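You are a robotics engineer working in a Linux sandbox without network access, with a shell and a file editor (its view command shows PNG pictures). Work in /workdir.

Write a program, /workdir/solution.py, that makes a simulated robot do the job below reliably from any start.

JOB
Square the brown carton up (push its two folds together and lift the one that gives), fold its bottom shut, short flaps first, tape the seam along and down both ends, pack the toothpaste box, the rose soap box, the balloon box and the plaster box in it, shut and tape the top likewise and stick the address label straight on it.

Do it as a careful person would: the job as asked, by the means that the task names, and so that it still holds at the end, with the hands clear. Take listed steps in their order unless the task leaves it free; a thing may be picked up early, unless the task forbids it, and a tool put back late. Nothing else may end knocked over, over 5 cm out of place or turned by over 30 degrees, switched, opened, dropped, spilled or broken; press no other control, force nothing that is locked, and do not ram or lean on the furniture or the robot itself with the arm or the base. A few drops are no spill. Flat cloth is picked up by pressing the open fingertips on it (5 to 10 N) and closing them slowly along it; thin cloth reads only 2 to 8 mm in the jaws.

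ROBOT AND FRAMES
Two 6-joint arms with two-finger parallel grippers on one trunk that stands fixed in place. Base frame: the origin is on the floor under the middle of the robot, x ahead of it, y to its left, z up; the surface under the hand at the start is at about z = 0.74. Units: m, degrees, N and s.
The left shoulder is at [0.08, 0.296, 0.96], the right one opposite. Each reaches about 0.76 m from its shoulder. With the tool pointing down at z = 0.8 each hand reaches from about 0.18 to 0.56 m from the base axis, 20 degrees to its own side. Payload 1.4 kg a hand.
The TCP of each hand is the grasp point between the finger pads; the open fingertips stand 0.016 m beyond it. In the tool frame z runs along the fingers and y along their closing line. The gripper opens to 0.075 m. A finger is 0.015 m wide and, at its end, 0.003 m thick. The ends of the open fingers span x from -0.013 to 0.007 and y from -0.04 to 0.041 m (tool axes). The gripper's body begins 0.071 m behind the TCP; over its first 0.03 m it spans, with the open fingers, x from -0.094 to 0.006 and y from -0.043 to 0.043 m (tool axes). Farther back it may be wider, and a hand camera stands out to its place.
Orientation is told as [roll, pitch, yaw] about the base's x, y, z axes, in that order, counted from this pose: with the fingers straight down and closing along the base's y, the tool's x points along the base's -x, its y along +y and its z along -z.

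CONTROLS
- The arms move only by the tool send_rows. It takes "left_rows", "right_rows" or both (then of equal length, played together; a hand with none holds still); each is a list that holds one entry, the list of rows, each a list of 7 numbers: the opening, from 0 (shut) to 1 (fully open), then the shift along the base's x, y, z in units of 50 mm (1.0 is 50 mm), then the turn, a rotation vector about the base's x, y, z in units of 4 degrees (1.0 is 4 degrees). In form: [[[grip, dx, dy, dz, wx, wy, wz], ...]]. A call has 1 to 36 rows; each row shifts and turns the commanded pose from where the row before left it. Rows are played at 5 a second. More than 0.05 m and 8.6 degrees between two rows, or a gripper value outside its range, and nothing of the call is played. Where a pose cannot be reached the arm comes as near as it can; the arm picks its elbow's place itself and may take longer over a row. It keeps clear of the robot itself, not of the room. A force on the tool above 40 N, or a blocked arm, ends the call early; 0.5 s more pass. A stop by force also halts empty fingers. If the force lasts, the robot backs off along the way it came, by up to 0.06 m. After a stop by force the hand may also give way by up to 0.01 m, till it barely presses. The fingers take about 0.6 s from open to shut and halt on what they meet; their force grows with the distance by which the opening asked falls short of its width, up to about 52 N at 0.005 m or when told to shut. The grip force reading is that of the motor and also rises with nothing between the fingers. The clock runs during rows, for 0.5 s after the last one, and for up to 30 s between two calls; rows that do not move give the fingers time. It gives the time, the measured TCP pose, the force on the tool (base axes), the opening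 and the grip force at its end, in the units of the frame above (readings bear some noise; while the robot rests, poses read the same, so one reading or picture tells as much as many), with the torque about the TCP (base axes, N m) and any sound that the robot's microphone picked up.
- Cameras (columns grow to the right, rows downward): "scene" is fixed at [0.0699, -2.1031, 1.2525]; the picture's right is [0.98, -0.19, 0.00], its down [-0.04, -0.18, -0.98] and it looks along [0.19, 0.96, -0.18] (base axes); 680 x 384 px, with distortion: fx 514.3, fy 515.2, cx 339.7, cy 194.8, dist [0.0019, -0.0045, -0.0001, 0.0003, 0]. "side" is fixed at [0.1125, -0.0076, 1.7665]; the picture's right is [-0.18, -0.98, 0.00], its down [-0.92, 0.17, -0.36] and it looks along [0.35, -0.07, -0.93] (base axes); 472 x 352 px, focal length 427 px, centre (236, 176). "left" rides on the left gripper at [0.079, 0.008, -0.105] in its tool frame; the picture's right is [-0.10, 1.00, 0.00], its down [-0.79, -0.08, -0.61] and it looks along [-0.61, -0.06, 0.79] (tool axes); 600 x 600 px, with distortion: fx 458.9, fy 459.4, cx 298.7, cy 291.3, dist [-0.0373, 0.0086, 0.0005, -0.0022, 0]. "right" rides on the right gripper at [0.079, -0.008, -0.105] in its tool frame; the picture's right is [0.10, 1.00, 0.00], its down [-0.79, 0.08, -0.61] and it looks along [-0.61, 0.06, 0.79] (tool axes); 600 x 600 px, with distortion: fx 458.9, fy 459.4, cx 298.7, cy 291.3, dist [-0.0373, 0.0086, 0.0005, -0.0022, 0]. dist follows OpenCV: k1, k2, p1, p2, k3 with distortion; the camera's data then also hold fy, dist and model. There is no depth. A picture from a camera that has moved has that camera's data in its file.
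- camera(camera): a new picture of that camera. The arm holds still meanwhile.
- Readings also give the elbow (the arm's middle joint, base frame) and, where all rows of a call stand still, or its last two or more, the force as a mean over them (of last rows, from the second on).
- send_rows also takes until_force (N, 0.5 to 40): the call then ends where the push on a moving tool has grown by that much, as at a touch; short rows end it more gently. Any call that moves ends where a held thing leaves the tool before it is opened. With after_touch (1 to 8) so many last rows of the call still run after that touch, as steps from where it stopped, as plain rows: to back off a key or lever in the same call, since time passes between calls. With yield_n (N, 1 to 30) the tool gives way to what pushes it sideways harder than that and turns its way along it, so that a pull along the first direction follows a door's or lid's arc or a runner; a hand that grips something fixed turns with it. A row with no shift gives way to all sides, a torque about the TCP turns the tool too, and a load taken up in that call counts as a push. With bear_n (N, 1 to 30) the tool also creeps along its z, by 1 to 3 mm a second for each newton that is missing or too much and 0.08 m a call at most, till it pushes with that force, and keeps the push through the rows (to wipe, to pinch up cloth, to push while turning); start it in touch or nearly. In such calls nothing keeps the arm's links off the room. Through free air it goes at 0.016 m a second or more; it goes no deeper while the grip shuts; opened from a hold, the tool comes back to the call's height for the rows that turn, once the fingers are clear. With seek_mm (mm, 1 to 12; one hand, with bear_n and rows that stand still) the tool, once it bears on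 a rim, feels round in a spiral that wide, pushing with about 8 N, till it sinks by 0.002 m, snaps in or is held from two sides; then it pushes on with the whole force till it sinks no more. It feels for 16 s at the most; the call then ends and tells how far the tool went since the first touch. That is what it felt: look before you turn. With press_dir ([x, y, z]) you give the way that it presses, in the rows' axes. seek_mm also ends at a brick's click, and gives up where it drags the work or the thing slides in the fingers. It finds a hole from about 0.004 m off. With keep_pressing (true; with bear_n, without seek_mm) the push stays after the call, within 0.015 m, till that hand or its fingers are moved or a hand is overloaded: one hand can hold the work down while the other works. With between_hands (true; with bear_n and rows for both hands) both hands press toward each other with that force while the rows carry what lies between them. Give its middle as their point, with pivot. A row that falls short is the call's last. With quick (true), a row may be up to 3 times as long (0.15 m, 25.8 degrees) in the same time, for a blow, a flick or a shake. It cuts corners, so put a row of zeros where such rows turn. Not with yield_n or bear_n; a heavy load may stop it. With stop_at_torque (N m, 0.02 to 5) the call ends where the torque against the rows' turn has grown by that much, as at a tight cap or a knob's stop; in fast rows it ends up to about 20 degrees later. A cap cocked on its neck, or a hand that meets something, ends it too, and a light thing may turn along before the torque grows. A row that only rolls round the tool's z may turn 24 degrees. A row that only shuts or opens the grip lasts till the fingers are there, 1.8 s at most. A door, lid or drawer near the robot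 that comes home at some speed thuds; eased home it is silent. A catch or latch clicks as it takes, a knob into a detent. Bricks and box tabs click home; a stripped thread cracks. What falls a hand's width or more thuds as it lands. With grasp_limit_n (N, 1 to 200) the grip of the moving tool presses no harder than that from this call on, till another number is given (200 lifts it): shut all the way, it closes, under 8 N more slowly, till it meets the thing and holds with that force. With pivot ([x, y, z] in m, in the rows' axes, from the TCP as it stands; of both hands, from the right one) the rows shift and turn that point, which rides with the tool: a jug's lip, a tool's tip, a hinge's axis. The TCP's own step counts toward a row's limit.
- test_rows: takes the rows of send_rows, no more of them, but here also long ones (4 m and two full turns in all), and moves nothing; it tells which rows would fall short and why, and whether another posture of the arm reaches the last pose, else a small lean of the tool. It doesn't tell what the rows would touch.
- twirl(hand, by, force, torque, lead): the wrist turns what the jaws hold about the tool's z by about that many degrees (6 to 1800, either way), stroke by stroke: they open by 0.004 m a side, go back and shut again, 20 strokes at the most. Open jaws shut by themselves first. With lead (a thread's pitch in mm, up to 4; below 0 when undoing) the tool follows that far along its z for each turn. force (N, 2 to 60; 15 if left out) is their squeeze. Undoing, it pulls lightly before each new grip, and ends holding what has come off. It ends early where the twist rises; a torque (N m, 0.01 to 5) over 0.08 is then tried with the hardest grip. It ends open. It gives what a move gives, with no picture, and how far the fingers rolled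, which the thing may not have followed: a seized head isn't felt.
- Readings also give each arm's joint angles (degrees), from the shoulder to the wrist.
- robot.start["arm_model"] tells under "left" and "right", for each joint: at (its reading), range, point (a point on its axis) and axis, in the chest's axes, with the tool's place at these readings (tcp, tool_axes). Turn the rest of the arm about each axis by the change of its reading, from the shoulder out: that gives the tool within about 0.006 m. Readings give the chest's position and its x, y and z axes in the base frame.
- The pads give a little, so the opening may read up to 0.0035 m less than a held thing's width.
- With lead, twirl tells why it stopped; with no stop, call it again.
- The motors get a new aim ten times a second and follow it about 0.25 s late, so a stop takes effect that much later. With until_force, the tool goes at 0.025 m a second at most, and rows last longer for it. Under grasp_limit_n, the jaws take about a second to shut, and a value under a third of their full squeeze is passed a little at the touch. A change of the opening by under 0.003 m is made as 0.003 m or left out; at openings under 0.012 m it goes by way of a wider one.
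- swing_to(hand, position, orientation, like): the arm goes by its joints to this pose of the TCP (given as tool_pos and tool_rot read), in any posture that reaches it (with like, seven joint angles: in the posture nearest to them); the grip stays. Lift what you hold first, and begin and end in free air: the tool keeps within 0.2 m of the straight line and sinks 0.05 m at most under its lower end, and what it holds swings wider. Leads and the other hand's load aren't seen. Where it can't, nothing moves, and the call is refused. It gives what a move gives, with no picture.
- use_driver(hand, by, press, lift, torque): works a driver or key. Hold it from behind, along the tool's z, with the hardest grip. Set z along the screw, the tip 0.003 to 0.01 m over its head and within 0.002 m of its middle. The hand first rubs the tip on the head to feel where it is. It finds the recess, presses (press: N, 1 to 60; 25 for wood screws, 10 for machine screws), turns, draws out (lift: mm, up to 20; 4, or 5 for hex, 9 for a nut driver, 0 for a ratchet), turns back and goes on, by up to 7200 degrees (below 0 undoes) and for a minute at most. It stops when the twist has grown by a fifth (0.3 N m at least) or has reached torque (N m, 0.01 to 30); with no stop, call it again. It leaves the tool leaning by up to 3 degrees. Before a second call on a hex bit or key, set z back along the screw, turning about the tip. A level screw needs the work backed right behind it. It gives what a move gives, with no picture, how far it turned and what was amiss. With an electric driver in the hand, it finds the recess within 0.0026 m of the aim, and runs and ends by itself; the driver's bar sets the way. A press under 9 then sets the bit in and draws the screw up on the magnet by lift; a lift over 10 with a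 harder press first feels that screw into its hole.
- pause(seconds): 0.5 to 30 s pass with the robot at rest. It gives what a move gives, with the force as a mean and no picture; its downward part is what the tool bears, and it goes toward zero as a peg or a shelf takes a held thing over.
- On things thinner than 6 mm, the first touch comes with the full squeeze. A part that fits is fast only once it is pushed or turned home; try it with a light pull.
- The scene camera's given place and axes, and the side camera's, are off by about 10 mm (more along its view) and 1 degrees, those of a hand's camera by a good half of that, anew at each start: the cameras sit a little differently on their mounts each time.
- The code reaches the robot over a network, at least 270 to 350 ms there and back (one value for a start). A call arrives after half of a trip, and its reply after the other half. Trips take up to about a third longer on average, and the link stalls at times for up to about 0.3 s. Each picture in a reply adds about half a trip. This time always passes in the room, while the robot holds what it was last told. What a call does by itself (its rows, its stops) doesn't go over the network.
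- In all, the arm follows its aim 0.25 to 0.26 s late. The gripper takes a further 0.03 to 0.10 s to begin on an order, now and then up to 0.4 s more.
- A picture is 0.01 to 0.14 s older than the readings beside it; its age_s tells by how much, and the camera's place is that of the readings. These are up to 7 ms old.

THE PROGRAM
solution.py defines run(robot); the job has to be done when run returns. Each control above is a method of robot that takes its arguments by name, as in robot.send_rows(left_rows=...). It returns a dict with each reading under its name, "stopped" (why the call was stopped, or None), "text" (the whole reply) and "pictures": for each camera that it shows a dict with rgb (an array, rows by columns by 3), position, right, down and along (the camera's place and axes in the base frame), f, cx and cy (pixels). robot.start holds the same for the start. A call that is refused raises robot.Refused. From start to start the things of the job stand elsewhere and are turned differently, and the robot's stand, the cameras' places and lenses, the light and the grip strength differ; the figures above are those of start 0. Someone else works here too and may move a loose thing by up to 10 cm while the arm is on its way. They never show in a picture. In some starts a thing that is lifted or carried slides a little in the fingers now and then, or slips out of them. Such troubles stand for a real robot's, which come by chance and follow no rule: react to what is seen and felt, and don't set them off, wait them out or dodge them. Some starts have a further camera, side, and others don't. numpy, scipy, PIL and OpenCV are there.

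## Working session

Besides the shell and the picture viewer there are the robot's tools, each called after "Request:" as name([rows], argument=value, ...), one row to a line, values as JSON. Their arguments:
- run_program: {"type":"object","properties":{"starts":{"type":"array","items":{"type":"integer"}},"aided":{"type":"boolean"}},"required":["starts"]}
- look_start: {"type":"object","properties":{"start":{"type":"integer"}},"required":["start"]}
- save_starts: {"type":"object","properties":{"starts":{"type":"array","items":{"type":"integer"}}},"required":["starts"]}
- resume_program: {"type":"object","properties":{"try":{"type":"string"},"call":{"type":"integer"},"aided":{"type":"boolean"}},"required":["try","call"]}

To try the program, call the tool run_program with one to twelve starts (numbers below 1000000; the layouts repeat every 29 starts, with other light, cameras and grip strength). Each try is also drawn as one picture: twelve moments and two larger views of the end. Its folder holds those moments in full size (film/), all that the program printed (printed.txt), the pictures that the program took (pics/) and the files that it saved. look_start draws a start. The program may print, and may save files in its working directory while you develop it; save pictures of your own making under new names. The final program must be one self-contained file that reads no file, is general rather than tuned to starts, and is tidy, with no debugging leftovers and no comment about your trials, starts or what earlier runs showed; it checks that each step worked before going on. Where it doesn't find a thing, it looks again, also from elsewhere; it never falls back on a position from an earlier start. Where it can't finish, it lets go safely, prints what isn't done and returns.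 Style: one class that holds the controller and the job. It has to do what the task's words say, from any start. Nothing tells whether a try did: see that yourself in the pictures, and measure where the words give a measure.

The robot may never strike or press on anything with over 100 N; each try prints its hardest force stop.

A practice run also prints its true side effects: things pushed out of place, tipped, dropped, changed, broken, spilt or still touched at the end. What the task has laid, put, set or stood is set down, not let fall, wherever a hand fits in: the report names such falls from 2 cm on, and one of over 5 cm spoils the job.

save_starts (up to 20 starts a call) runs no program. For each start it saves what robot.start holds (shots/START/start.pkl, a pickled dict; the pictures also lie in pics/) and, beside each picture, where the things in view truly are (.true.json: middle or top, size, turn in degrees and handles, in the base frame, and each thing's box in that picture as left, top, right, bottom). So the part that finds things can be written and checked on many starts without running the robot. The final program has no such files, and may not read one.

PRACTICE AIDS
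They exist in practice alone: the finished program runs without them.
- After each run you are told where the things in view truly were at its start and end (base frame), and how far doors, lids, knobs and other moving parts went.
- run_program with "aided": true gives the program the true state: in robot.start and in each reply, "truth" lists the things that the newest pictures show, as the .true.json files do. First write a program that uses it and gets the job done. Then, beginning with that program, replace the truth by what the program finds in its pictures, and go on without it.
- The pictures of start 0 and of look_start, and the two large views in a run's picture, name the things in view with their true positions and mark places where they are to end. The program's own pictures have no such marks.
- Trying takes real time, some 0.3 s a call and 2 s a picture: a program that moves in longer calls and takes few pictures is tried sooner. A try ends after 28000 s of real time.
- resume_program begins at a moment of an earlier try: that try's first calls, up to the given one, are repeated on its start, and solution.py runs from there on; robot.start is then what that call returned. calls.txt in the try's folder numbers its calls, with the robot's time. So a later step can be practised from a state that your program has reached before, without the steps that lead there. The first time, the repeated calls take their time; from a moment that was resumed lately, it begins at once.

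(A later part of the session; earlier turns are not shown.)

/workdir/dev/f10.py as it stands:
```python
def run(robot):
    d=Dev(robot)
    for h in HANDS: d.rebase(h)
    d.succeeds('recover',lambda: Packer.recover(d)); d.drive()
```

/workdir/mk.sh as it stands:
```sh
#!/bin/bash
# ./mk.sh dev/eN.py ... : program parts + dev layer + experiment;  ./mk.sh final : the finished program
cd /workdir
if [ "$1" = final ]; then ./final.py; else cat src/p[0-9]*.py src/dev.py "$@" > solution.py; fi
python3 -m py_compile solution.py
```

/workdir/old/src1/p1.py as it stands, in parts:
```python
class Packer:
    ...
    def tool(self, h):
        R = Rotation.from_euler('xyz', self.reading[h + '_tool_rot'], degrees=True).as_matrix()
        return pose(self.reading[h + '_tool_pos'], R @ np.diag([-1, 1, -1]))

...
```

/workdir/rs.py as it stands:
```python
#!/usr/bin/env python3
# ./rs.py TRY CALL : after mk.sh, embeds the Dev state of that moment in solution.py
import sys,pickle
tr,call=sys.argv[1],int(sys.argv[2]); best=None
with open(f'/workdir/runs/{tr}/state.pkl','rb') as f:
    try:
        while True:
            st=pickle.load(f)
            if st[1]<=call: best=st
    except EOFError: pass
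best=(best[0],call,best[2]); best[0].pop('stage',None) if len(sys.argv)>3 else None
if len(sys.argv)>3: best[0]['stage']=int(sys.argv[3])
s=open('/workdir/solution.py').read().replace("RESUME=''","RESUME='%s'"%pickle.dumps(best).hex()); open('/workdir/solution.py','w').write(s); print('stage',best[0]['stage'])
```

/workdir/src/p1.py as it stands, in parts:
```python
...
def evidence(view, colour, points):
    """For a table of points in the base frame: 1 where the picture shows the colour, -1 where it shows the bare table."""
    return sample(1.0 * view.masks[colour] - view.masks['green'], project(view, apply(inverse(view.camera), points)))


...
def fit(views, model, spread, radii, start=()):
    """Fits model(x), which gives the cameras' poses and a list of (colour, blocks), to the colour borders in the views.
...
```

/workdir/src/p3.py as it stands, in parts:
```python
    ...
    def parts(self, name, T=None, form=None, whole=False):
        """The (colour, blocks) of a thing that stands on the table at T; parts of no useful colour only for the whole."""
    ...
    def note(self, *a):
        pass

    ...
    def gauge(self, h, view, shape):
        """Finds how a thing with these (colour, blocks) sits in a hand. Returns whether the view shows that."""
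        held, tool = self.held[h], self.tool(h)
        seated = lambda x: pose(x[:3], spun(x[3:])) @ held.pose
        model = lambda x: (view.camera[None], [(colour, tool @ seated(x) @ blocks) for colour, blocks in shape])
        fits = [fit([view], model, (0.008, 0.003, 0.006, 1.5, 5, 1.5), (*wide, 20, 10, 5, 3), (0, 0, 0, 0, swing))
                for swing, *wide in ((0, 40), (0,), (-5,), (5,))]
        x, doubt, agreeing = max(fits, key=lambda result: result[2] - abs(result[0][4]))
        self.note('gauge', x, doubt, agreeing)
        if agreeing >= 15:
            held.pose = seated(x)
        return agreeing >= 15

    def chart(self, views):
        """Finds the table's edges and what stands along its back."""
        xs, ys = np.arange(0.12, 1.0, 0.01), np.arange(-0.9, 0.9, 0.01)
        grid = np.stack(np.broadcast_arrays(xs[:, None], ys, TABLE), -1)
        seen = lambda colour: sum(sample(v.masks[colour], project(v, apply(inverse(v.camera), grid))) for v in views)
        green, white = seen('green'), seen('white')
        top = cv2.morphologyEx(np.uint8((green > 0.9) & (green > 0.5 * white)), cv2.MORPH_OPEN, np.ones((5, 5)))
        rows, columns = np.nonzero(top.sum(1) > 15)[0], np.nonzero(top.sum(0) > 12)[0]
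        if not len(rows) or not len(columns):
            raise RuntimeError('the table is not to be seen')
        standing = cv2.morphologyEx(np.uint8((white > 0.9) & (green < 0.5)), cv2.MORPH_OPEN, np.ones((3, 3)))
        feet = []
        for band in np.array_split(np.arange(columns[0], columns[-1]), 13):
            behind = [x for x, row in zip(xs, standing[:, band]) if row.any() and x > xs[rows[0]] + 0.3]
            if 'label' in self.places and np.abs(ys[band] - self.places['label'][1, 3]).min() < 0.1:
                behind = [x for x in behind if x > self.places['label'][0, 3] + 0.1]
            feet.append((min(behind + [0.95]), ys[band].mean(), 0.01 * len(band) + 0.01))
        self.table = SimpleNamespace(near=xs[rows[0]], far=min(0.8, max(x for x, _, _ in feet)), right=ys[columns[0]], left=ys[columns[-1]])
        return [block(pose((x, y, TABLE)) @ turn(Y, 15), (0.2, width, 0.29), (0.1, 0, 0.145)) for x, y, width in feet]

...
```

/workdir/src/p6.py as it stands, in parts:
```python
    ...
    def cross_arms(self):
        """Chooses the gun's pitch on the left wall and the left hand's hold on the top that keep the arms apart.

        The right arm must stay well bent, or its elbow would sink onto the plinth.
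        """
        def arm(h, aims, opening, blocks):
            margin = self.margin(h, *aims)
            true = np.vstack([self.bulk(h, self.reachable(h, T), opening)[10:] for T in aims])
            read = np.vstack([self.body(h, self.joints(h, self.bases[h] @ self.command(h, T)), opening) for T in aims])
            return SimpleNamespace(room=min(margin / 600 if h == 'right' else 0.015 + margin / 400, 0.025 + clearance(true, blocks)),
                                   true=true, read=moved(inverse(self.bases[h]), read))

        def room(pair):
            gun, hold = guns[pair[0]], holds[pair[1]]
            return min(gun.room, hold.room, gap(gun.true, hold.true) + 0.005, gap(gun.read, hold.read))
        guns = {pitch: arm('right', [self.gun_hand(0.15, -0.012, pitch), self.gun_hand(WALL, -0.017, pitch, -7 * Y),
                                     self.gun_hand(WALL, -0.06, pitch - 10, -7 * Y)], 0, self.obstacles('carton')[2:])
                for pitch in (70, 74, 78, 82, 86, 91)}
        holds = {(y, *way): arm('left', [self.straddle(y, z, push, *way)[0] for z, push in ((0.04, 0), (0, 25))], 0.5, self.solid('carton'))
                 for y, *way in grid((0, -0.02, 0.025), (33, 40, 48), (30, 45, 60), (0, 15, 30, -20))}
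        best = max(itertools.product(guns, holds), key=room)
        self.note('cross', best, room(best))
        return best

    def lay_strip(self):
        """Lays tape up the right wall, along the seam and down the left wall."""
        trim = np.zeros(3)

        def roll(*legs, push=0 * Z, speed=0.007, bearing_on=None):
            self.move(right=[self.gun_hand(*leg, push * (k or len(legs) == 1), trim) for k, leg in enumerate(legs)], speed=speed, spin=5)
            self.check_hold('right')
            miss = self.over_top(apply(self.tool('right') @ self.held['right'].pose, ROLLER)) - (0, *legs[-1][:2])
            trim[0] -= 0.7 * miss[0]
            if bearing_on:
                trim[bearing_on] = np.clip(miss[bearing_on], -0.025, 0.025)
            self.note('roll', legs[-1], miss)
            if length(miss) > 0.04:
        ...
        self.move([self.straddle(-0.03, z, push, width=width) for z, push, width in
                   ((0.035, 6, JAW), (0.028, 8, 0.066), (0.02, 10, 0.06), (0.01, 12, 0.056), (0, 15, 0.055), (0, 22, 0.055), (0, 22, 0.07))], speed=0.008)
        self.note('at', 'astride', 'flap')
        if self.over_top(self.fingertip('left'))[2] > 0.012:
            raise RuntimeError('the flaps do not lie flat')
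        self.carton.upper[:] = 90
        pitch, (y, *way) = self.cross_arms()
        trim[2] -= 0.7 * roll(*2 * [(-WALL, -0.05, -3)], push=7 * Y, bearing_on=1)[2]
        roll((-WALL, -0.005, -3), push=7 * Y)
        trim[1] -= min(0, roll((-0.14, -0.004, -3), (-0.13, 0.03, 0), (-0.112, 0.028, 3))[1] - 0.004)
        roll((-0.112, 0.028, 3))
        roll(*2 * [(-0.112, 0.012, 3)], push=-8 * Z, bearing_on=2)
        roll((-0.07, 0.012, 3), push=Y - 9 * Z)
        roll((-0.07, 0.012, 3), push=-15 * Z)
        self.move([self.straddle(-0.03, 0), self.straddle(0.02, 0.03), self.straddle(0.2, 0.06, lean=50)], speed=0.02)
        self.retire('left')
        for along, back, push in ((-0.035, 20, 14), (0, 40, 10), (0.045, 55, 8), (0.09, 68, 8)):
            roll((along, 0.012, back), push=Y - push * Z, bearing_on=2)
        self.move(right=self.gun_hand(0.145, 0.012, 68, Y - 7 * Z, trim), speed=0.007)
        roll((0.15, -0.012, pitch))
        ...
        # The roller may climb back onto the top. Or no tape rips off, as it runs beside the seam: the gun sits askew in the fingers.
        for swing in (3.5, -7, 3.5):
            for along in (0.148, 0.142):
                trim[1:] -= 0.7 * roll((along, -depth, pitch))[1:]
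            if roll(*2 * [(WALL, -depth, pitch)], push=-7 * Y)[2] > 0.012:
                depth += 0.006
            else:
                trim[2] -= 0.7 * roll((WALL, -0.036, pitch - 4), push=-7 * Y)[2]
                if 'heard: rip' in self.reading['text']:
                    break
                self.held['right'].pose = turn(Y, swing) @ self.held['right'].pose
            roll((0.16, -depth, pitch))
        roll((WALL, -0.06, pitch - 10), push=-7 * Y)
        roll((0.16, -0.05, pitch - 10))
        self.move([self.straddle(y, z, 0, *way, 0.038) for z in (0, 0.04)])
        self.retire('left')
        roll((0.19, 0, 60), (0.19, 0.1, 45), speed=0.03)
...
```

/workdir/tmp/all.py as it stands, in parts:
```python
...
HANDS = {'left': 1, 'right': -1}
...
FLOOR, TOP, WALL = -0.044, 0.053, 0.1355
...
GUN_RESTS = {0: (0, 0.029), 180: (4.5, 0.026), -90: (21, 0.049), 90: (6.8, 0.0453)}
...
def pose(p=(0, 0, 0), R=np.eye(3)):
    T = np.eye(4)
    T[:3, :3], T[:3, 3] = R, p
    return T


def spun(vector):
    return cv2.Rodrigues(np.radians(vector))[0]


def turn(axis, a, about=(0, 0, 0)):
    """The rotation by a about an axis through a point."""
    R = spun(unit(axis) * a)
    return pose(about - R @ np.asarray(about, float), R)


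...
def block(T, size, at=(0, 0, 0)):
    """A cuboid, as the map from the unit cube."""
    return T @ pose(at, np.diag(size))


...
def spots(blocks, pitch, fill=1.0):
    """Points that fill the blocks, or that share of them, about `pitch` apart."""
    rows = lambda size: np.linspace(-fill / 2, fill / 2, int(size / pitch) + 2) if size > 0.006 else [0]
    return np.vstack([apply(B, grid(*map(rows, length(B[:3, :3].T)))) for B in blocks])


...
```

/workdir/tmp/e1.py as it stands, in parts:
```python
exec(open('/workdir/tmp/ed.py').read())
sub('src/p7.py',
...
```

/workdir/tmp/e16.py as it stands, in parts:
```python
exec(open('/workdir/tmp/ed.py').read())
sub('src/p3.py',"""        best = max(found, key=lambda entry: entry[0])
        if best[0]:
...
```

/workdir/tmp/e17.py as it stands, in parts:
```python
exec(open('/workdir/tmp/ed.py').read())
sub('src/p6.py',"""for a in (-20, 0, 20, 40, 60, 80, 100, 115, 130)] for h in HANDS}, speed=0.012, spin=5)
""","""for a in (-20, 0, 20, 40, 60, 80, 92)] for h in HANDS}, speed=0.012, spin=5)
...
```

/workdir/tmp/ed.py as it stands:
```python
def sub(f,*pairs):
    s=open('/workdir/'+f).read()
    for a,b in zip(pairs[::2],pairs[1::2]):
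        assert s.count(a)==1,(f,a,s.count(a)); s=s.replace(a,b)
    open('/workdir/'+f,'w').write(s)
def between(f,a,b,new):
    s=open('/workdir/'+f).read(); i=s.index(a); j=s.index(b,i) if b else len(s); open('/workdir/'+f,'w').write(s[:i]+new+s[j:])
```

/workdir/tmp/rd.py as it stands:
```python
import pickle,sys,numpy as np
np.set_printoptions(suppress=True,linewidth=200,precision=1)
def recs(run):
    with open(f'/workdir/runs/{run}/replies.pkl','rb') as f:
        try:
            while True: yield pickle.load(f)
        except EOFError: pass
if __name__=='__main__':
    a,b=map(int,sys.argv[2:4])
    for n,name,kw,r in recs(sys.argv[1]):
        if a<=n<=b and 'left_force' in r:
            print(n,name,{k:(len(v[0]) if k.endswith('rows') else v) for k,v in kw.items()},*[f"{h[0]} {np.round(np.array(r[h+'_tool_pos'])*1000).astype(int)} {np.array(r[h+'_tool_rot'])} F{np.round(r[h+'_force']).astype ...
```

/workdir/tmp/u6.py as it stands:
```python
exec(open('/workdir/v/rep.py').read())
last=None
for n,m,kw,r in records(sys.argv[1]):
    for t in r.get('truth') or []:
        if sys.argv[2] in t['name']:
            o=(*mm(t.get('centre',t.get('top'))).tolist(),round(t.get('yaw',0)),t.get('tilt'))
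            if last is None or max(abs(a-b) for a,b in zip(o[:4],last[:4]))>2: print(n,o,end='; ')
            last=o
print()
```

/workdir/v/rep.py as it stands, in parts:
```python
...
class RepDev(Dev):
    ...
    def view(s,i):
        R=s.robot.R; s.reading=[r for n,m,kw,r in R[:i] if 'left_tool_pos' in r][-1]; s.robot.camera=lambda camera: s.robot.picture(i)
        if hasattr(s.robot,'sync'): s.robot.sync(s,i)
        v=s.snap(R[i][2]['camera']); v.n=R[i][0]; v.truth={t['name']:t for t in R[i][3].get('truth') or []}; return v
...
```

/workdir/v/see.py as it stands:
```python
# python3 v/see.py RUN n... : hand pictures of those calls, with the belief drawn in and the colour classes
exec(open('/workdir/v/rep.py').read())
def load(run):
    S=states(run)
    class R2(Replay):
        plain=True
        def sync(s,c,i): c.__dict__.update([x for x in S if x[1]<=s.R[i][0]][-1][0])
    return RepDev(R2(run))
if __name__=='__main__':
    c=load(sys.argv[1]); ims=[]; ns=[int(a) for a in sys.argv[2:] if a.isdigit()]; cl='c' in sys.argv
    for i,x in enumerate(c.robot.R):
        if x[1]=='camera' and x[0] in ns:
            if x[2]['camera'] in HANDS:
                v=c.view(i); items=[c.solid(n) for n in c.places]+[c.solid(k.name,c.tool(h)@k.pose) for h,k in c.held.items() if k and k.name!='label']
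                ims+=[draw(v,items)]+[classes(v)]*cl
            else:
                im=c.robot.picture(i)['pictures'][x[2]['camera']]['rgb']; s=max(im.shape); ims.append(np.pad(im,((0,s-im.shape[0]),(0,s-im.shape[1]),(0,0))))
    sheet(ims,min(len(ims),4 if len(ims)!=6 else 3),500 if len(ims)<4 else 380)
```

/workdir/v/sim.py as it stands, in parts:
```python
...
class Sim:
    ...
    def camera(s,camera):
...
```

```bash
cd /workdir; grep -v "^     \|carton \[" runs/098_start77/log.txt | cut -c1-165 | head -70; grep -c . runs/098_start77/log.txt; grep "Trying\|STOP\|leant\|cross\|tape left\|tape right\|done" runs/098_start77/log.txt | cut -c1-160
```

```text
== 12 tape the top #520 t1241
   #522 tape gun [ 423 -627] 41 err [-3 -4]-0.0 sd 0.3 0.2 n 155 ev 0.92
   #530 confirm carton 1.00 270.0258959904981 [ 1 -2] 0.2
   #533 drag [  5 -11] [  7 -12]
   #534 drag [-3  2] [0 2]
   #535 drag [-3  1] [0 2]
   #536 drag [-3  2] [0 1]
   #537 drag [-3  1] [0 0]
   #538 drag [-2  2] [1 0]
   #546 tape gun [ 423 -623] 40 err [-3  0]-0.9 sd 0.3 0.4 n 19 ev 1.00
   #546 confirm tape gun 0.96 19.0 [0 3] -0.8
   #553 gauge [4 0 1] [-0.1 -0.4  0.2] sd [2.2 3.  3.6] [1.5 4.3 1.5] 5
   #555 gauge [-4  0  0] [ 0.   3.3 -0.1] sd [1.  3.  2.5] [1.5 1.9 1.4] 15
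   #556 roll [-160  -50] miss [-5 -1 -2] [ 0  0 -4] true [  72 -162  -47] C[ 2 -2]-0.5
   #560 astride l tip[ 458 -137  839] F[-4  2 24] w69 r tip[ 497 -319  982] F[-1  0 -3] w22 btf:90 fbf:90 ftf:90 ltf:90 rbf:90 rtf:90
   #561 cross 78 [25. 33. 60. 15.] 24
   #562 roll [-136  -50] miss [ 1  7 -2] [ 0 -6 -2] true [  72 -135  -48] C[ 2 -2]-0.2
   #564 roll [-136   -5] miss [-2 10 -2] [ 1 -6 -6] true [  76 -134   -2] C[ 2 -2]-0.2
   #566 roll [-112   28] miss [ 1  8 -3] [-2 -1 -3] true [  74 -105   31] C[ 2 -2]-0.2
   #568 roll [-112   28] miss [ 0  8 -3] [ 0  0 -4] true [  74 -105   31] C[ 2 -2]-0.2
   #570 roll [-112   12] miss [-3  5 -6] [0 0 1] true [  74 -108   15] C[ 1 -2]-0.5
   #572 roll [-70  12] miss [ 3  5 -8] [ 0 -1  3] true [ 79 -68  16] C[ 1 -2]-0.5
   #574 roll [-70  12] miss [ -1   2 -11] [-1  0  9] true [ 84 -68  17] C[ 1 -2]-0.5
   #578 roll [-35  12] miss [ 3 14 -8] [-1 -2  7] true [ 81 -23  16] C[ 1 -2]-0.5
   #580 roll [ 0 12] miss [ 6 15 -6] [ 0 -3  6] true [85 15 16] C[ 1 -2]-0.5
   #582 roll [45 12] miss [ 2 15 -6] [ 0 -2  4] true [81 60 16] C[ 1 -2]-0.5
   #584 roll [90 12] miss [-1 11 -7] [ 0 -4  6] true [ 79 101  16] C[ 1 -2]-0.5
   #587 roll [150 -12] miss [ -6   6 -10] [ 0  0 -3] true [ 75 155 -19] C[ 2 -2]-1.4
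   #592 gauge [5 0 2] [-0.   0.8  0.1] sd [1.3 3.  2.2] [1.5 2.4 1.4] 5
Trying to tape the top: the carton is not to be seen at the tape gun.
   !! #600 reach left -20 [ 449   67 1161] [  44   42    8  107  114 -105]
   #614 tape gun [ 436 -626] 41 err [-2 -4]-0.3 sd 0.4 0.3 n 142 ev 0.89
   #622 confirm carton 1.00 296.6370930275463 [ 1 -4] 0.2
   #625 drag [-9  7] [ 3 10]
   #626 drag [-3  1] [2 5]
   #627 drag [-2  0] [2 4]
   #628 drag [-1 -1] [2 2]
   #636 tape gun [ 435 -622] 40 err [-3  0]-1.3 sd 0.3 0.4 n 19 ev 1.00
   #636 confirm tape gun 0.95 19.0 [-1  3] -1.0
   #643 gauge [-8 -1  3] [-0.  -0.8 -0.5] sd [1.6 2.7 1.3] [1.5 0.6 1.2] 34
   #644 roll [-160  -50] miss [ 1 -1  3] [ 0 -1 -4] true [   6 -160  -52] C[ 2 -3]-0.3
   #648 astride l tip[ 461 -148  839] F[-3  2 22] w69 r tip[ 487 -332  982] F[ 0  1 -3] w22 btf:90 fbf:90 ftf:90 ltf:90 rbf:90 rtf:90
   #649 cross 78 [-20.  40.  30.  15.] 18
   #650 roll [-136  -50] miss [2 6 4] [ 2 -6 -7] rip true [   4 -136  -53] C[ 2 -3]-0.3
   #652 roll [-136   -5] miss [-2  8 -1] [-1 -8 -5] rip true [   0 -135  -13] C[ 2 -3]-0.3
   #654 roll [-112   28] miss [1 9 1] [-1  0 -4] true [   3 -105   23] C[ 2 -3]-0.3
   #656 roll [-112   28] miss [1 8 0] [-1  0 -4] true [   3 -105   23] C[ 2 -3]-0.3
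   #658 roll [-112   12] miss [0 7 1] [-2 -1  5] rip true [   2 -104   12] C[ 2 -3]-0.3
   #660 roll [-70  12] miss [-3  5  2] [ 0 -2  5] rip true [  4 -64  11] C[ 2 -3]-0.3
   #662 roll [-70  12] miss [-6  2 -3] [ 0  1 12] true [ -1 -62  12] C[ 2 -3]-0.3
   #666 roll [-35  12] miss [3 7 2] [-1 -2  9] rip, rip true [  4 -30  11] C[ 2 -3]-0.3
   #668 roll [ 0 12] miss [ 2 11  3] [-1 -1  5] rip, rip true [ 0  6 10] C[ 2 -3]-0.3
   #670 roll [45 12] miss [ 0 12  2] [ 0 -3  3] rip, rip true [-2 49 10] C[ 2 -3]-0.3
   #672 roll [90 12] miss [ 2 13 -1] [ 0 -2  3] rip true [-1 92 11] C[ 2 -3]-0.3
   #675 roll [150 -12] miss [-2  7 -3] [ 2  4 -6] true [ -4 147 -19] C[ 1 -3]-1.6
   #678 gauge [9 2 2] [0.7 1.7 1. ] sd [0.6 2.2 0.4] [0.4 0.3 1.2] 127
   #681 roll [148 -17] miss [-2 -1 -2] [ 2  6 -6] true [ -4 146 -16] C[ 2 -1]0.1
   #683 roll [142 -17] miss [-2  0  0] [ 2  4 -6] true [ -3 142 -10] C[ 2 -1]0.1
   #685 roll [136 -17] miss [-3 -4  2] [ 0  7 -4] rip true [ -4 136 -11] C[ 2 -1]0.1
   #687 roll [136 -36] miss [-1 -4  8] [ 0 10 -4] rip true [ -3 136 -25] C[ 2 -1]0.1
   #689 roll [136 -60] miss [ 0 -4  1] [ 1  8 -4] rip, snap, rip true [  1 136 -56] C[ 2 -1]0.1
   #691 roll [160 -50] miss [ 4  1 -4] [ 1  1 -5] true [  4 161 -49] C[ 2 -1]0.1
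   #695 roll [190 100] miss [ 1  0 -4] [-1  0 -6] snap true [  4 190  93] C[-1  2]-1.2
   #704 tape gun [ 426 -617] 39 err [-2 -1]0.2 sd 0.3 0.3 n 106 ev 0.83
   #710 tape left [ 94  97 101 106 107 111 138 128 131]
   #712 tape right [125 133 145 153 148 142 128 116 123]
== 13 peel the label off #712 t1662
   #718 label [650 256] -26 err [-1  1]-0.4 sd 0.4 0.4 n 79 ev 0.91
   #721 label [650 257] -26 err [-1  2]-0.3 sd 0.4 0.3 n 63 ev 0.94
   #721 confirm label 0.95 55.95328675356647 [0 1] 0.2
139
   #561 cross 78 [25. 33. 60. 15.] 24
Trying to tape the top: the carton is not to be seen at the tape gun.
   #649 cross 78 [-20.  40.  30.  15.] 18
   #710 tape left [ 94  97 101 106 107 111 138 128 131]
   #712 tape right [125 133 145 153 148 142 128 116 123]
done
```

View /workdir/runs/098_start77/film.png

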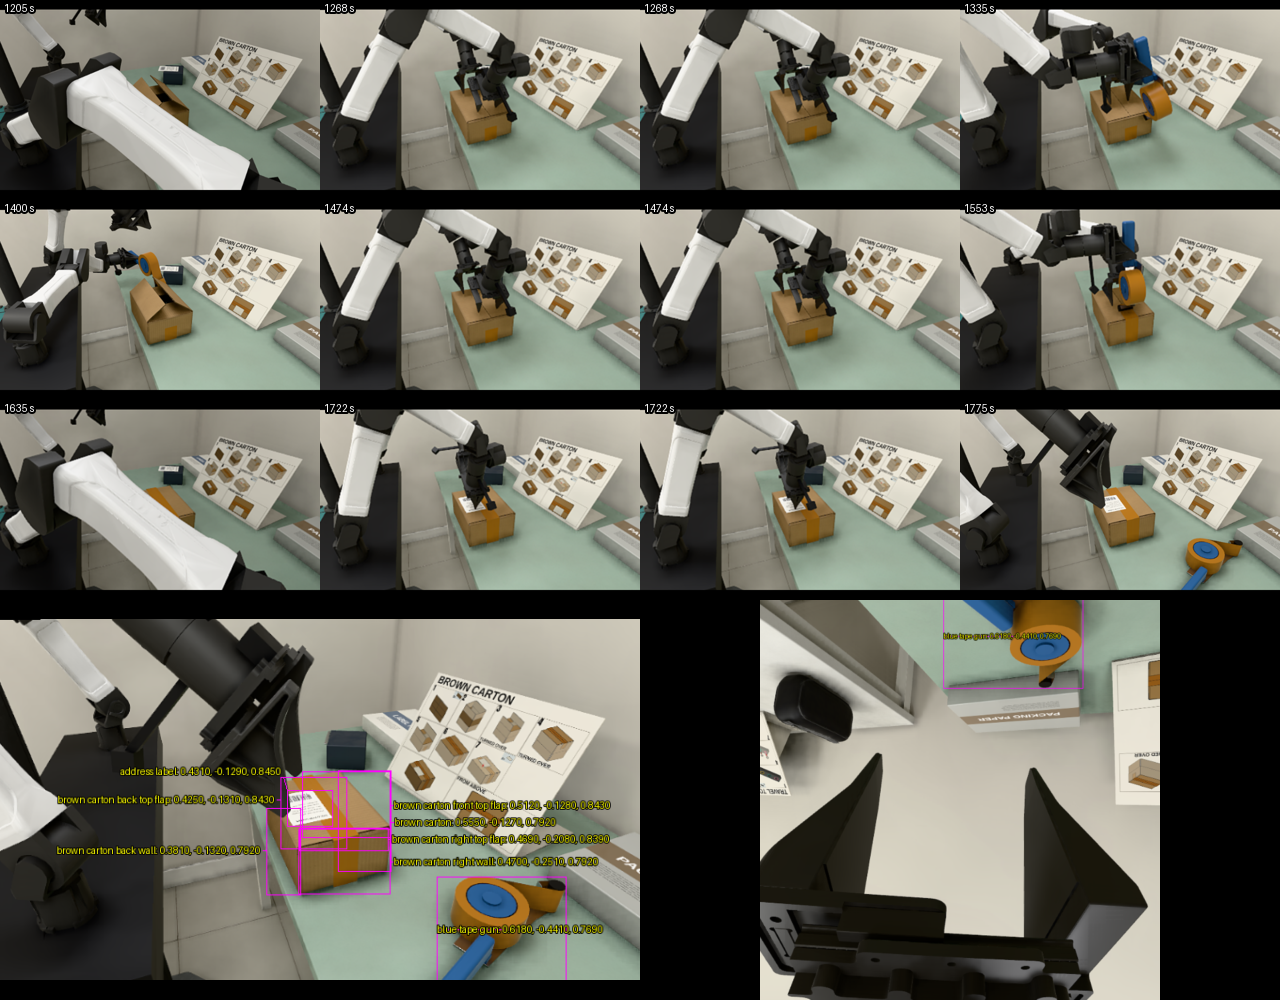

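```bash
cd /workdir && python3 v/see.py 098_start77 553 555 643 >/dev/null; python3 tmp/u6.py 098_start77 "tape gun" | cut -c1-700; python3 tmp/rd.py 098_start77 547 556 | cut -c1-170
```

```text
0 (469, -349, 1033, 65, 92); 513 (449, -347, 1083, 61, 92); 515 (426, -624, 827, 41, 1); 516 (427, -624, 803, 41, 1); 517 (427, -623, 770, 41, 1); 550 (430, -625, 808, 41, 7); 551 (500, -364, 1026, 15, 103); 556 (503, -334, 931, 14, 106); 562 (508, -308, 931, 15, 106); 564 (505, -306, 976, 13, 106); 566 (505, -263, 1015, -7, 106); 570 (504, -264, 999, -9, 106); 572 (506, -224, 999, -8, 107); 578 (503, -143, 1005, -42, 107); 580 (500, -56, 998, -59, 106); 582 (493, 25, 981, -65, 102); 584 (489, 93, 958, -68, 98); 586 (487, 150, 935, -68, 99); 587 (485, 163, 906, -71, 94); 602 (465, 160, 950, -72, 94); 604 (578, -456, 924, 164, 65); 605 (429, -625, 804, 41, 13); 606 (439, -620, 791, 40, 9); 60
547 send_rows {'right_rows': 1} l [ 322  422 1057] [  1.9 -44.3  21.3] F[1 0 0] w75 r [ 394 -678  804] [   1.6    0.  -136.8] F[ 1 -1  0] w49 
548 send_rows {'right_rows': 10, 'until_force': 10} l [ 322  422 1057] [  1.9 -44.3  21.3] F[0 0 0] w75 r [ 394 -679  763] [   1.5    0.  -136.9] F[0 0 0] w49 
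549 send_rows {'right_rows': 2, 'grasp_limit_n': 200} l [ 322  422 1057] [  1.9 -44.3  21.3] F[-1  0  0] w75 r [ 394 -679  763] [   1.4    0.  -136.6] F[ 1 -1  1] w22 
550 send_rows {'right_rows': 4} l [ 322  422 1057] [  1.9 -44.3  21.3] F[0 0 1] w75 r [ 397 -676  824] [   1.8    1.  -136.9] F[ 0 -1 -4] w22 
551 send_rows {'right_rows': 32} l [ 322  422 1057] [  1.9 -44.3  21.3] F[0 0 1] w75 r [ 481 -349 1089] [ 163.   -89.1 -160.9] F[ 1  0 -4] w22 
552 send_rows {'left_rows': 15} l [ 417  -16 1060] [ 13.9 -26.7 -91.4] F[-1  2 -1] w75 r [ 481 -350 1089] [ 160.6  -89.2 -158.6] F[ 0  0 -4] w22 
554 send_rows {'left_rows': 4} l [ 402  -20 1028] [  1.3 -30.3 -73.6] F[ 2 -2  1] w75 r [ 481 -350 1089] [ 160.5  -89.2 -158.5] F[ 1  0 -4] w22 
556 send_rows {'right_rows': 6} l [ 402  -20 1027] [  1.2 -30.3 -73.5] F[1 0 0] w75 r [ 481 -320  992] [ 169.5  -86.3 -167.4] F[ 0  0 -4] w22 
```

View /workdir/tmp/m.png

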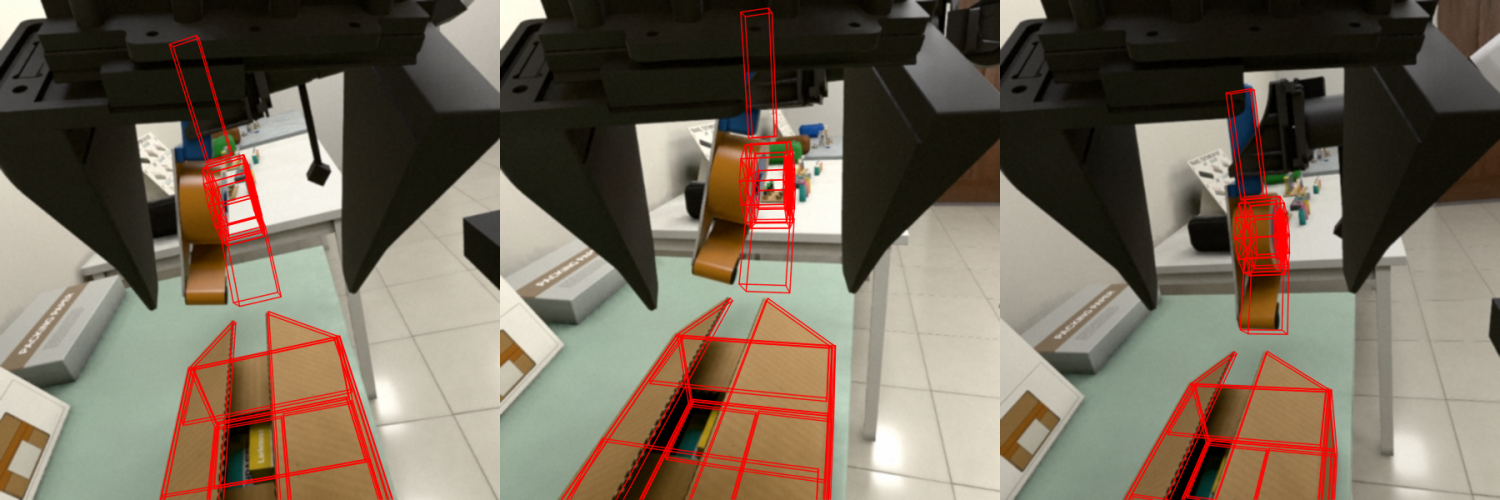

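```bash
cd /workdir && sed -n '/^def fit/,$p' src/p1.py; cat > tmp/x8.py <<'EOF'
exec(open('/workdir/v/see.py').read().split("if __name__")[0])
import re,copy
for run in sys.argv[1:]:
    c=load(run); idx={x[0]:i for i,x in enumerate(c.robot.R) if x[1]=='camera' and x[2]['camera']=='left'}; out=[]
    for n in map(int,re.findall(r'#(\d+) gauge',open(f'runs/{run}/log.txt').read())):
        m=max(k for k in idx if k<=n)
        if n-m>2: continue
        v=c.view(idx[m]); held=c.held['right']
        if not held or held.name!='tape gun': continue
        band = block(pose((0.094, -0.045, 0.029)) @ turn(Z, -10), (0.118, 0.02, 0.05)); (_, roll), handle, _ = c.parts('tape gun', np.eye(4),0)
        shape=[('orange', np.array([band, *roll])), handle]; tool=c.tool('right')
        seated = lambda x: pose(x[:3], spun(x[3:])) @ held.pose
        model = lambda x: (v.camera[None], [(colour, tool @ seated(x) @ blocks) for colour, blocks in shape])
        F=[fit([v], model, (0.008, 0.003, 0.006, 1.5, 5, 1.5), (*wide, 20, 10, 5, 3), (0, 0, 0, 0, swing)) for swing, *wide in ((0, 40), (0,), (-5,), (5,),(-12,),(12,),(-20,),(20,))]
        ev=lambda x: evidence(v,'orange',spots(tool@seated(x)@shape[0][1],0.02,0.8)[None]).mean()
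        print(run[9:],n,' '.join('%.0f:%d:%.1f'%(x[4],a,ev(x)) for x,d,a in F))
EOF
python3 tmp/x8.py 098_start77 096_start62 096_start70 096_start84 | cut -c1-160
```

```text
def fit(views, model, spread, radii, start=()):
    """Fits model(x), which gives the cameras' poses and a list of (colour, blocks), to the colour borders in the views.

    x is expected within `spread` of zero; `start` is a guess at its first entries. Returns x, its uncertainty and the
    number of matches that agree with it.
    """
    spread = np.asarray(spread, float)
    x, nudges = np.r_[start, np.zeros(len(spread) - len(start))] / spread, 1e-3 * np.eye(len(spread))

    def misses(x):
        cameras, parts = model(x * spread)
        cameras, rows = inverse(cameras), [np.zeros(0)]
        for i, j, (index, places, normals) in matches:
            points = apply(cameras[i], placed(parts[j][1], index, places))
            rows.append(views[i].f[0] * (points * normals).sum(1) / length(points))
        return np.concatenate(rows)

    for radius in radii:
        cameras, parts = model(x * spread)
        matches = [(i, j, edges(view, inverse(cameras[i]) @ blocks, colour, radius))
                   for i, view in enumerate(views) for j, (colour, blocks) in enumerate(parts)]
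        matches = [match for match in matches if len(match[2][0])]
        miss, change, scale = misses(x), np.zeros(len(x)), radius / 4
        slopes = np.column_stack([(misses(x + nudge) - miss) / 1e-3 for nudge in nudges])
        for _ in range(8):
            weights = 1 / (scale ** 2 + (miss + slopes @ change) ** 2) / 9
            doubt = inverse(slopes.T * weights @ slopes + np.eye(len(x)))
            change = -doubt @ (slopes.T * weights @ miss + x)
        x += change
    return x * spread, np.sqrt(np.diag(doubt)) * spread, (np.abs(miss + slopes @ change) < 1.5).sum()


77 553 -1:4:0.0 -1:4:0.0 -0:5:0.0 -1:3:0.1 -14:44:0.7 -1:4:0.0 -14:127:0.8 -1:4:0.1
77 555 3:15:-0.0 4:15:-0.0 3:14:-0.0 3:13:-0.1 -2:6:0.0 4:14:-0.1 -14:39:0.7 3:13:-0.0
77 592 0:4:-0.6 1:5:-0.6 0:4:-0.6 1:5:-0.6 1:5:-0.6 -0:7:-0.6 -10:21:0.3 -0:7:-0.6
77 643 -1:34:0.7 -1:25:0.7 -1:26:0.7 -1:26:0.7 -1:33:0.7 -1:35:0.7 -6:15:0.9 -1:27:0.7
77 678 2:126:0.7 2:117:0.7 2:120:0.7 2:127:0.7 2:120:0.7 2:128:0.7 -3:18:0.6 2:120:0.7
62 208 -0:48:0.7 -0:48:0.7 -0:48:0.7 -0:48:0.7 -0:49:0.7 -0:49:0.7 -2:25:0.8 -0:47:0.7
62 243 -2:48:1.0 -2:37:1.0 -2:43:1.0 -2:37:1.0 -2:42:1.0 2:37:0.8 -3:48:1.0 2:32:0.8
62 287 -1:41:0.5 -1:38:0.5 -1:40:0.5 -1:39:0.5 -2:41:0.5 -1:37:0.5 -1:37:0.5 -2:40:0.5
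62 322 2:51:0.8 2:51:0.8 -4:34:0.9 2:53:0.8 -4:29:0.9 2:54:0.8 -4:30:0.9 2:50:0.8
62 565 -0:48:0.7 -0:48:0.7 -0:48:0.7 -0:48:0.7 -0:48:0.7 -0:48:0.7 -4:29:0.8 -0:48:0.7
62 600 2:46:0.7 2:47:0.7 2:47:0.7 2:45:0.7 2:48:0.7 2:46:0.7 2:46:0.7 2:47:0.7
70 220 -1:53:0.8 -1:52:0.8 -1:53:0.8 -1:54:0.8 -6:21:0.9 -1:52:0.8 -6:21:0.9 -1:53:0.8
70 255 -3:62:1.0 -3:63:1.0 -3:63:1.0 -3:66:1.0 -3:63:1.0 3:33:0.8 -3:65:1.0 3:35:0.8
70 299 -0:50:0.7 -0:48:0.7 -0:43:0.7 -0:50:0.7 -1:50:0.7 -0:49:0.7 -5:29:0.9 -0:46:0.7
70 334 2:51:0.7 2:47:0.8 -7:29:0.9 2:48:0.7 -8:28:0.9 2:47:0.7 -8:29:0.9 2:48:0.8
70 562 -1:42:0.7 -1:42:0.7 -1:44:0.7 -1:44:0.7 -1:43:0.7 -1:43:0.7 -3:21:0.8 -1:44:0.7
70 597 -1:129:0.9 -1:124:0.9 -1:128:0.9 -1:124:0.9 -1:122:0.9 -1:123:0.9 -1:124:0.9 -1:126:0.9
84 223 -2:130:0.9 -2:129:0.9 -2:136:0.9 -1:59:0.9 -2:138:0.9 -1:53:0.8 -2:105:0.9 -1:51:0.7
84 258 -6:14:0.8 1:32:0.8 -7:15:0.7 3:33:0.7 -8:11:0.7 6:48:0.5 -7:15:0.7 6:47:0.5
84 484 -0:51:0.8 -0:49:0.8 -0:51:0.8 -0:50:0.8 -3:34:0.9 -0:54:0.8 -4:37:0.9 -0:54:0.8
84 519 3:41:0.9 3:36:0.9 3:35:0.9 3:35:0.9 -6:15:0.5 3:35:0.9 -11:14:0.2 3:39:0.9
```

```bash
cd /workdir && python3 - <<'EOF'
exec(open('tmp/ed.py').read())
between('src/p3.py',"        fits = [fit([view], model, (0.008","    def chart(",'''        fits = []
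        for swing, *wide in ((0, 40), (0,), (-5,), (5,), (-12,), (12,), (-20,), (20,)):
            x, doubt, agreeing = fit([view], model, (0.008, 0.003, 0.006, 1.5, 5, 1.5), (*wide, 20, 10, 5, 3), (0, 0, 0, 0, swing))
            colour, blocks = model(x)[1][0]
            fits.append((x, agreeing, evidence(view, colour, spots(blocks, 0.02, 0.8)[None]).mean()))
        x, agreeing, share = max(fits, key=lambda entry: entry[1] * entry[2] - abs(entry[0][4]))
        self.note('gauge', x, doubt, agreeing, share)
        if sure := agreeing >= 15 and share > 0.15:
            held.pose = seated(x)
        return sure

''')
sub('src/p6.py','''        roll((-WALL, -0.005, -3), push=7 * Y)
''','''        roll((-WALL, -0.005, -3), push=7 * Y)
        if not rips():
            raise RuntimeError('no tape comes off the gun')
''',"if 'heard: rip' in self.reading['text']:","if rips():",
'''        trim = np.zeros(3)

''','''        trim, rips = np.zeros(3), lambda: 'heard: rip' in self.reading['text']

''',
'''        self.note('cross', best, room(best))
''','''        self.note('cross', best, room(best))
        if room(best) < 0.006:
            raise RuntimeError('the arms have no room to cross')
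''')
EOF
grep -n "gauge" src/dev.py src/p7.py | cut -c1-220; sed -n '/def lay_in/,$p' src/p7.py
```

```text
src/dev.py:69:        elif name=='gauge': print('  ',n,'gauge',mm(a[0][:3]),a[0][3:],'sd',a[1][:3]*1000,a[1][3:],a[2])
src/p7.py:87:        self.gauge(h, self.snap(h), self.parts(name, np.eye(4)))
    def lay_in(self, name):
        """Sets a box on its seat. One that has fallen into the carton and is hard to get at stays where it is."""
        self.shift(self.packing)
        seat = self.choose_seat(name)
        if self.packing_grip(name, seat)[0] < -0.003:
            if name in self.packed:
                return
            self.stow(name, sorted(self.grips(name)[:60], key=lambda grip: -self.seating(name, seat, *grip[:2])[0])[:6])
        h = self.take(name, lambda: self.packing_grip(name, seat)[1])
        self.packed.pop(name, None)
        self.gauge(h, self.snap(h), self.parts(name, np.eye(4)))
        for looked_again in (False, True):
            T = self.seating(name, seat, h, inverse(self.held[h].pose))[1]
            if T is None:
                raise RuntimeError(f'the {name} cannot be set into the carton as it is held')
            above = TABLE + 0.205 - T[2, 3]
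            self.bring(**{h: (raised(T @ inverse(self.held[h].pose), above), 0)})
            if looked_again or self.still_there([self.snap(h)], 'carton'):
                break
            self.retire(h)
            self.see_carton()
        self.put(h, T, above)
        self.packed[name] = pose(seat) @ turn(Z, 90)

    def pack(self, name):
        if name not in self.packed:
            T = inverse(self.carton_frame()) @ self.places[name]
            if name in self.fallen or (np.abs(T[:2, 3]) < (0.085, 0.12)).all():
                self.packed[name] = T
            if name not in self.fallen:
                self.lay_in(name)
        self.places.pop(name, None)
        self.fallen.discard(name)
        inside, views = np.array([block(self.carton_frame(), (0.16, 0.23, 0.09))]), []
        for h in 2 * list(HANDS):
            views.append(self.look(h, spots(inside, 0.04, 0.7), views, (70, 90)))
            if (views[-1].masks[BOXES[name][0]] & covered(views[-1], inside)).sum() > 300:
                return
        self.places[name] = on_table(*(self.carton_frame() @ self.packed.pop(name))[:2, 3], 0)
        self.fallen.add(name)
        raise RuntimeError(f'the {name} is not in the carton')
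```

```bash
cd /workdir && sed -i "s/'sd',a\[1\]\[:3\]\*1000,a\[1\]\[3:\],a\[2\])/'n',a[2],'ev %.2f'%a[3])/" src/dev.py && cat > tmp/x9.py <<'EOF'
exec(open('/workdir/v/see.py').read().split("if __name__")[0])
import re,copy
for run in sys.argv[1:]:
    c=load(run); idx={x[0]:i for i,x in enumerate(c.robot.R) if x[1]=='camera' and x[2]['camera'] in HANDS}; out=[]
    for n,old in re.findall(r'#(\d+) gauge (.*)',open(f'runs/{run}/log.txt').read()):
        n=int(n); m=max(k for k in idx if k<=n); o=np.array(re.findall(r'-?[\d.]+',old),float)
        v=c.view(idx[m]); c.held=copy.deepcopy(c.held); h=next((h for h in HANDS if c.held[h]),None)
        if not h: continue
        name=c.held[h].name
        if name=='tape gun':
            band = block(pose((0.094, -0.045, 0.029)) @ turn(Z, -10), (0.118, 0.02, 0.05)); (_, roll), handle, _ = c.parts('tape gun', np.eye(4),0)
            shape=[('orange', np.array([band, *roll])), handle]
        else: shape=c.parts(name,np.eye(4))
        got=[]; c.note=lambda *a: got.append(a); ok=c.gauge(h,v,shape); _,x,_,a,ev=got[0]
        d=np.r_[x[:3]*1000,x[3:]]-o[:6]
        out.append('%s%.1f'%(name[:2],ev)+('' if np.abs(d).max()<2 and ok==(o[-1]>=15) else '(#%d %s n%d/%d %s)'%(n,ok,a,o[-1],np.round(d).astype(int))))
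    print(run[9:],*out)
EOF
python3 tmp/x9.py $(ls runs | grep '^096_start') | cut -c1-330
```

```text
62 ta0.7 ta1.0 ta0.5 ta0.8 to0.5 ro0.8 ba0.6 pl0.8 ta0.7 ta0.7
63 ta0.8 ta0.6 to0.5 ro0.8 ba0.7 pl0.7 ta1.0 ta0.8
64 ta0.8 ta0.7 to0.5 ro0.8 ba0.7 pl0.7 ta0.8 ta0.7
66 ta0.8 ta0.7 to0.6 ro0.8(#389 True n15/13 [1 0 0 0 1 0]) ba0.7 pl0.7 ta0.7 ta0.6
70 ta0.8 ta1.0 ta0.7 ta0.7 to0.6 ro0.8 ba0.7 pl0.6 ta0.7 ta0.9
71 ta0.9 ta0.8 to0.6 ro0.4 ba0.6 pl0.5 ta0.7 ta0.7
72 ta0.7 ta0.9 to0.6 ro0.7 ba0.7 pl0.8 ta0.8 ta0.9(#507 True n44/42 [-2  0  4  0 -6 -1])
77 ta0.8 ta0.6 to0.5 ro0.7 ba0.7 pl0.8
78 ta0.8 ta0.7 to0.6 ro0.7 ba0.7 pl1.0 ta1.0 ta0.7
84 ta0.9 ta0.8 to0.6 ro0.7 ba0.8 pl0.6 ta0.8 ta0.9
```

```bash
cd /workdir && sed -i 's/key=lambda entry: entry\[1\] \* entry\[2\] - abs(entry\[0\]\[4\]))/key=lambda entry: entry[1] * min(entry[2], 0.65) - abs(entry[0][4]))/' src/p3.py && python3 tmp/x9.py 096_start72 096_start84 096_start62 098_start77 | cut -c1-330
./mk.sh dev/f10.py; ./rs.py 096_start77 513 12
```

```text
72 ta0.7 ta0.9 to0.6 ro0.7 ba0.7 pl0.8 ta0.8 ta0.8
84 ta0.9 ta0.5(#258 True n48/32 [ 0  1 -3  1  5  0]) to0.6 ro0.7 ba0.8 pl0.6 ta0.8 ta0.9
62 ta0.7 ta1.0 ta0.5 ta0.8 to0.5 ro0.8 ba0.6 pl0.8 ta0.7 ta0.7
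77 ta0.8(#553 True n127/5 [-12  -2  18  -6 -14  -2]) ta0.7(#555 True n39/15 [ -3   0  16   0 -17   1]) ta-0.6 ta0.7 ta0.7
stage 12
```

Request:
resume_program(try="096_start77", call=513, aided=true)

```text
start 77: the program ran to its end; ended at 1676 s after 194 calls; force stops 0; side effects: none; picture: runs/099_start77/film.png
truly, at the start (base frame, m): brown carton middle [0.469, -0.003, 0.742], turned -70.0 degrees; toothpaste box middle [0.395, 0.281, 0.756], turned 82.0 degrees; brown carton inside top [0.427, -0.018, 0.828], turned -70.0 degrees; rose soap box middle [0.488, 0.216, 0.755], turned -89.0 degrees; balloon box middle [0.496, 0.38, 0.758], turned 58.0 degrees; plaster box middle [0.404, -0.343, 0.753], turned -90.0 degrees; address label middle [0.651, 0.255, 0.815], turned -116.0 degrees; brown carton left bottom flap middle [0.373, 0.0, 0.749], turned to 0.0 degrees (shut 90.0, open 0.0); brown carton front bottom flap middle [0.381, -0.035, 0.742], turned to 0.0 degrees (shut 90.0, open 0.0); brown carton left wall middle [0.457, 0.03, 0.749], turned to 2.0 degrees (shut 90.0, open 0.0); brown carton left top flap middle [0.542, 0.061, 0.749], turned to 0.0 degrees (shut 90.0, open 0.0); brown carton back bottom flap middle [0.439, -0.194, 0.752], turned to 0.0 degrees (shut 90.0, open 0.0); brown carton right bottom flap middle [0.454, -0.226, 0.745], turned to -0.0 degrees (shut 90.0, open 0.0); brown carton front top flap middle [0.558, 0.029, 0.742], turned to 0.0 degrees (shut 90.0, open 0.0); brown carton back wall middle [0.527, -0.163, 0.752], turned to 178.0 degrees (shut 90.0, open 0.0); label feeder middle [0.675, 0.244, 0.777], turned -116.0 degrees
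truly, at the end (base frame, m): brown carton middle [0.55, -0.105, 0.792], turned -85.0 degrees; address label middle [0.426, -0.113, 0.845], turned -176.0 degrees; brown carton right top flap middle [0.47, -0.192, 0.839], turned to 90.0 degrees (shut 90.0, open 0.0); brown carton right wall middle [0.473, -0.235, 0.792], turned to 89.3 degrees (shut 90.0, open 0.0); brown carton back top flap middle [0.42, -0.117, 0.843], turned to 90.3 degrees (shut 90.0, open 0.0); brown carton back wall middle [0.377, -0.121, 0.792], turned to 90.7 degrees (shut 90.0, open 0.0); brown carton front top flap middle [0.507, -0.109, 0.843], turned to 90.2 degrees (shut 90.0, open 0.0); blue tape gun middle [0.619, -0.447, 0.769], turned 25.0 degrees
truly, parts that move: brown carton left bottom flap turns from 90 (shut) to 0 (open) degrees: 0 at the start, 0 to 131.4 on the way, 89.7 at the end; brown carton front bottom flap turns from 90 (shut) to 0 (open) degrees: 0 at the start, -1 to 90.3 on the way, 90 at the end; brown carton left wall turns from 90 (shut) to 0 (open) degrees: 2 at the start, 2 to 135 on the way, 89.3 at the end; brown carton left top flap turns from 90 (shut) to 0 (open) degrees: 0 at the start, 0 to 133.2 on the way, 90 at the end; brown carton back bottom flap turns from 90 (shut) to 0 (open) degrees: 0 at the start, -8.7 to 90.3 on the way, 90 at the end; brown carton right bottom flap turns from 90 (shut) to 0 (open) degrees: -0 at the start, -0.2 to 130.9 on the way, 89.7 at the end; brown carton front top flap turns from 90 (shut) to 0 (open) degrees: 0 at the start, -1.2 to 90.3 on the way, 90.2 at the end; brown carton back wall turns from 90 (shut) to 0 (open) degrees: 178 at the start, 45 to 178 on the way, 90.7 at the end
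   #523 tape gun [ 509 -551] 79 err ? sd 0.7 0.7 n 62 ev 0.58
   #523 tape gun [ 506 -549] 104 err ? sd 0.8 0.6 n 60 ev 0.55
   #523 tape gun [ 487 -532] 100 err ? sd 0.6 0.3 n 212 ev 0.91
   #523 tape gun [ 489 -522] 105 err ? sd 0.9 0.8 n 134 ev 0.56
done
```

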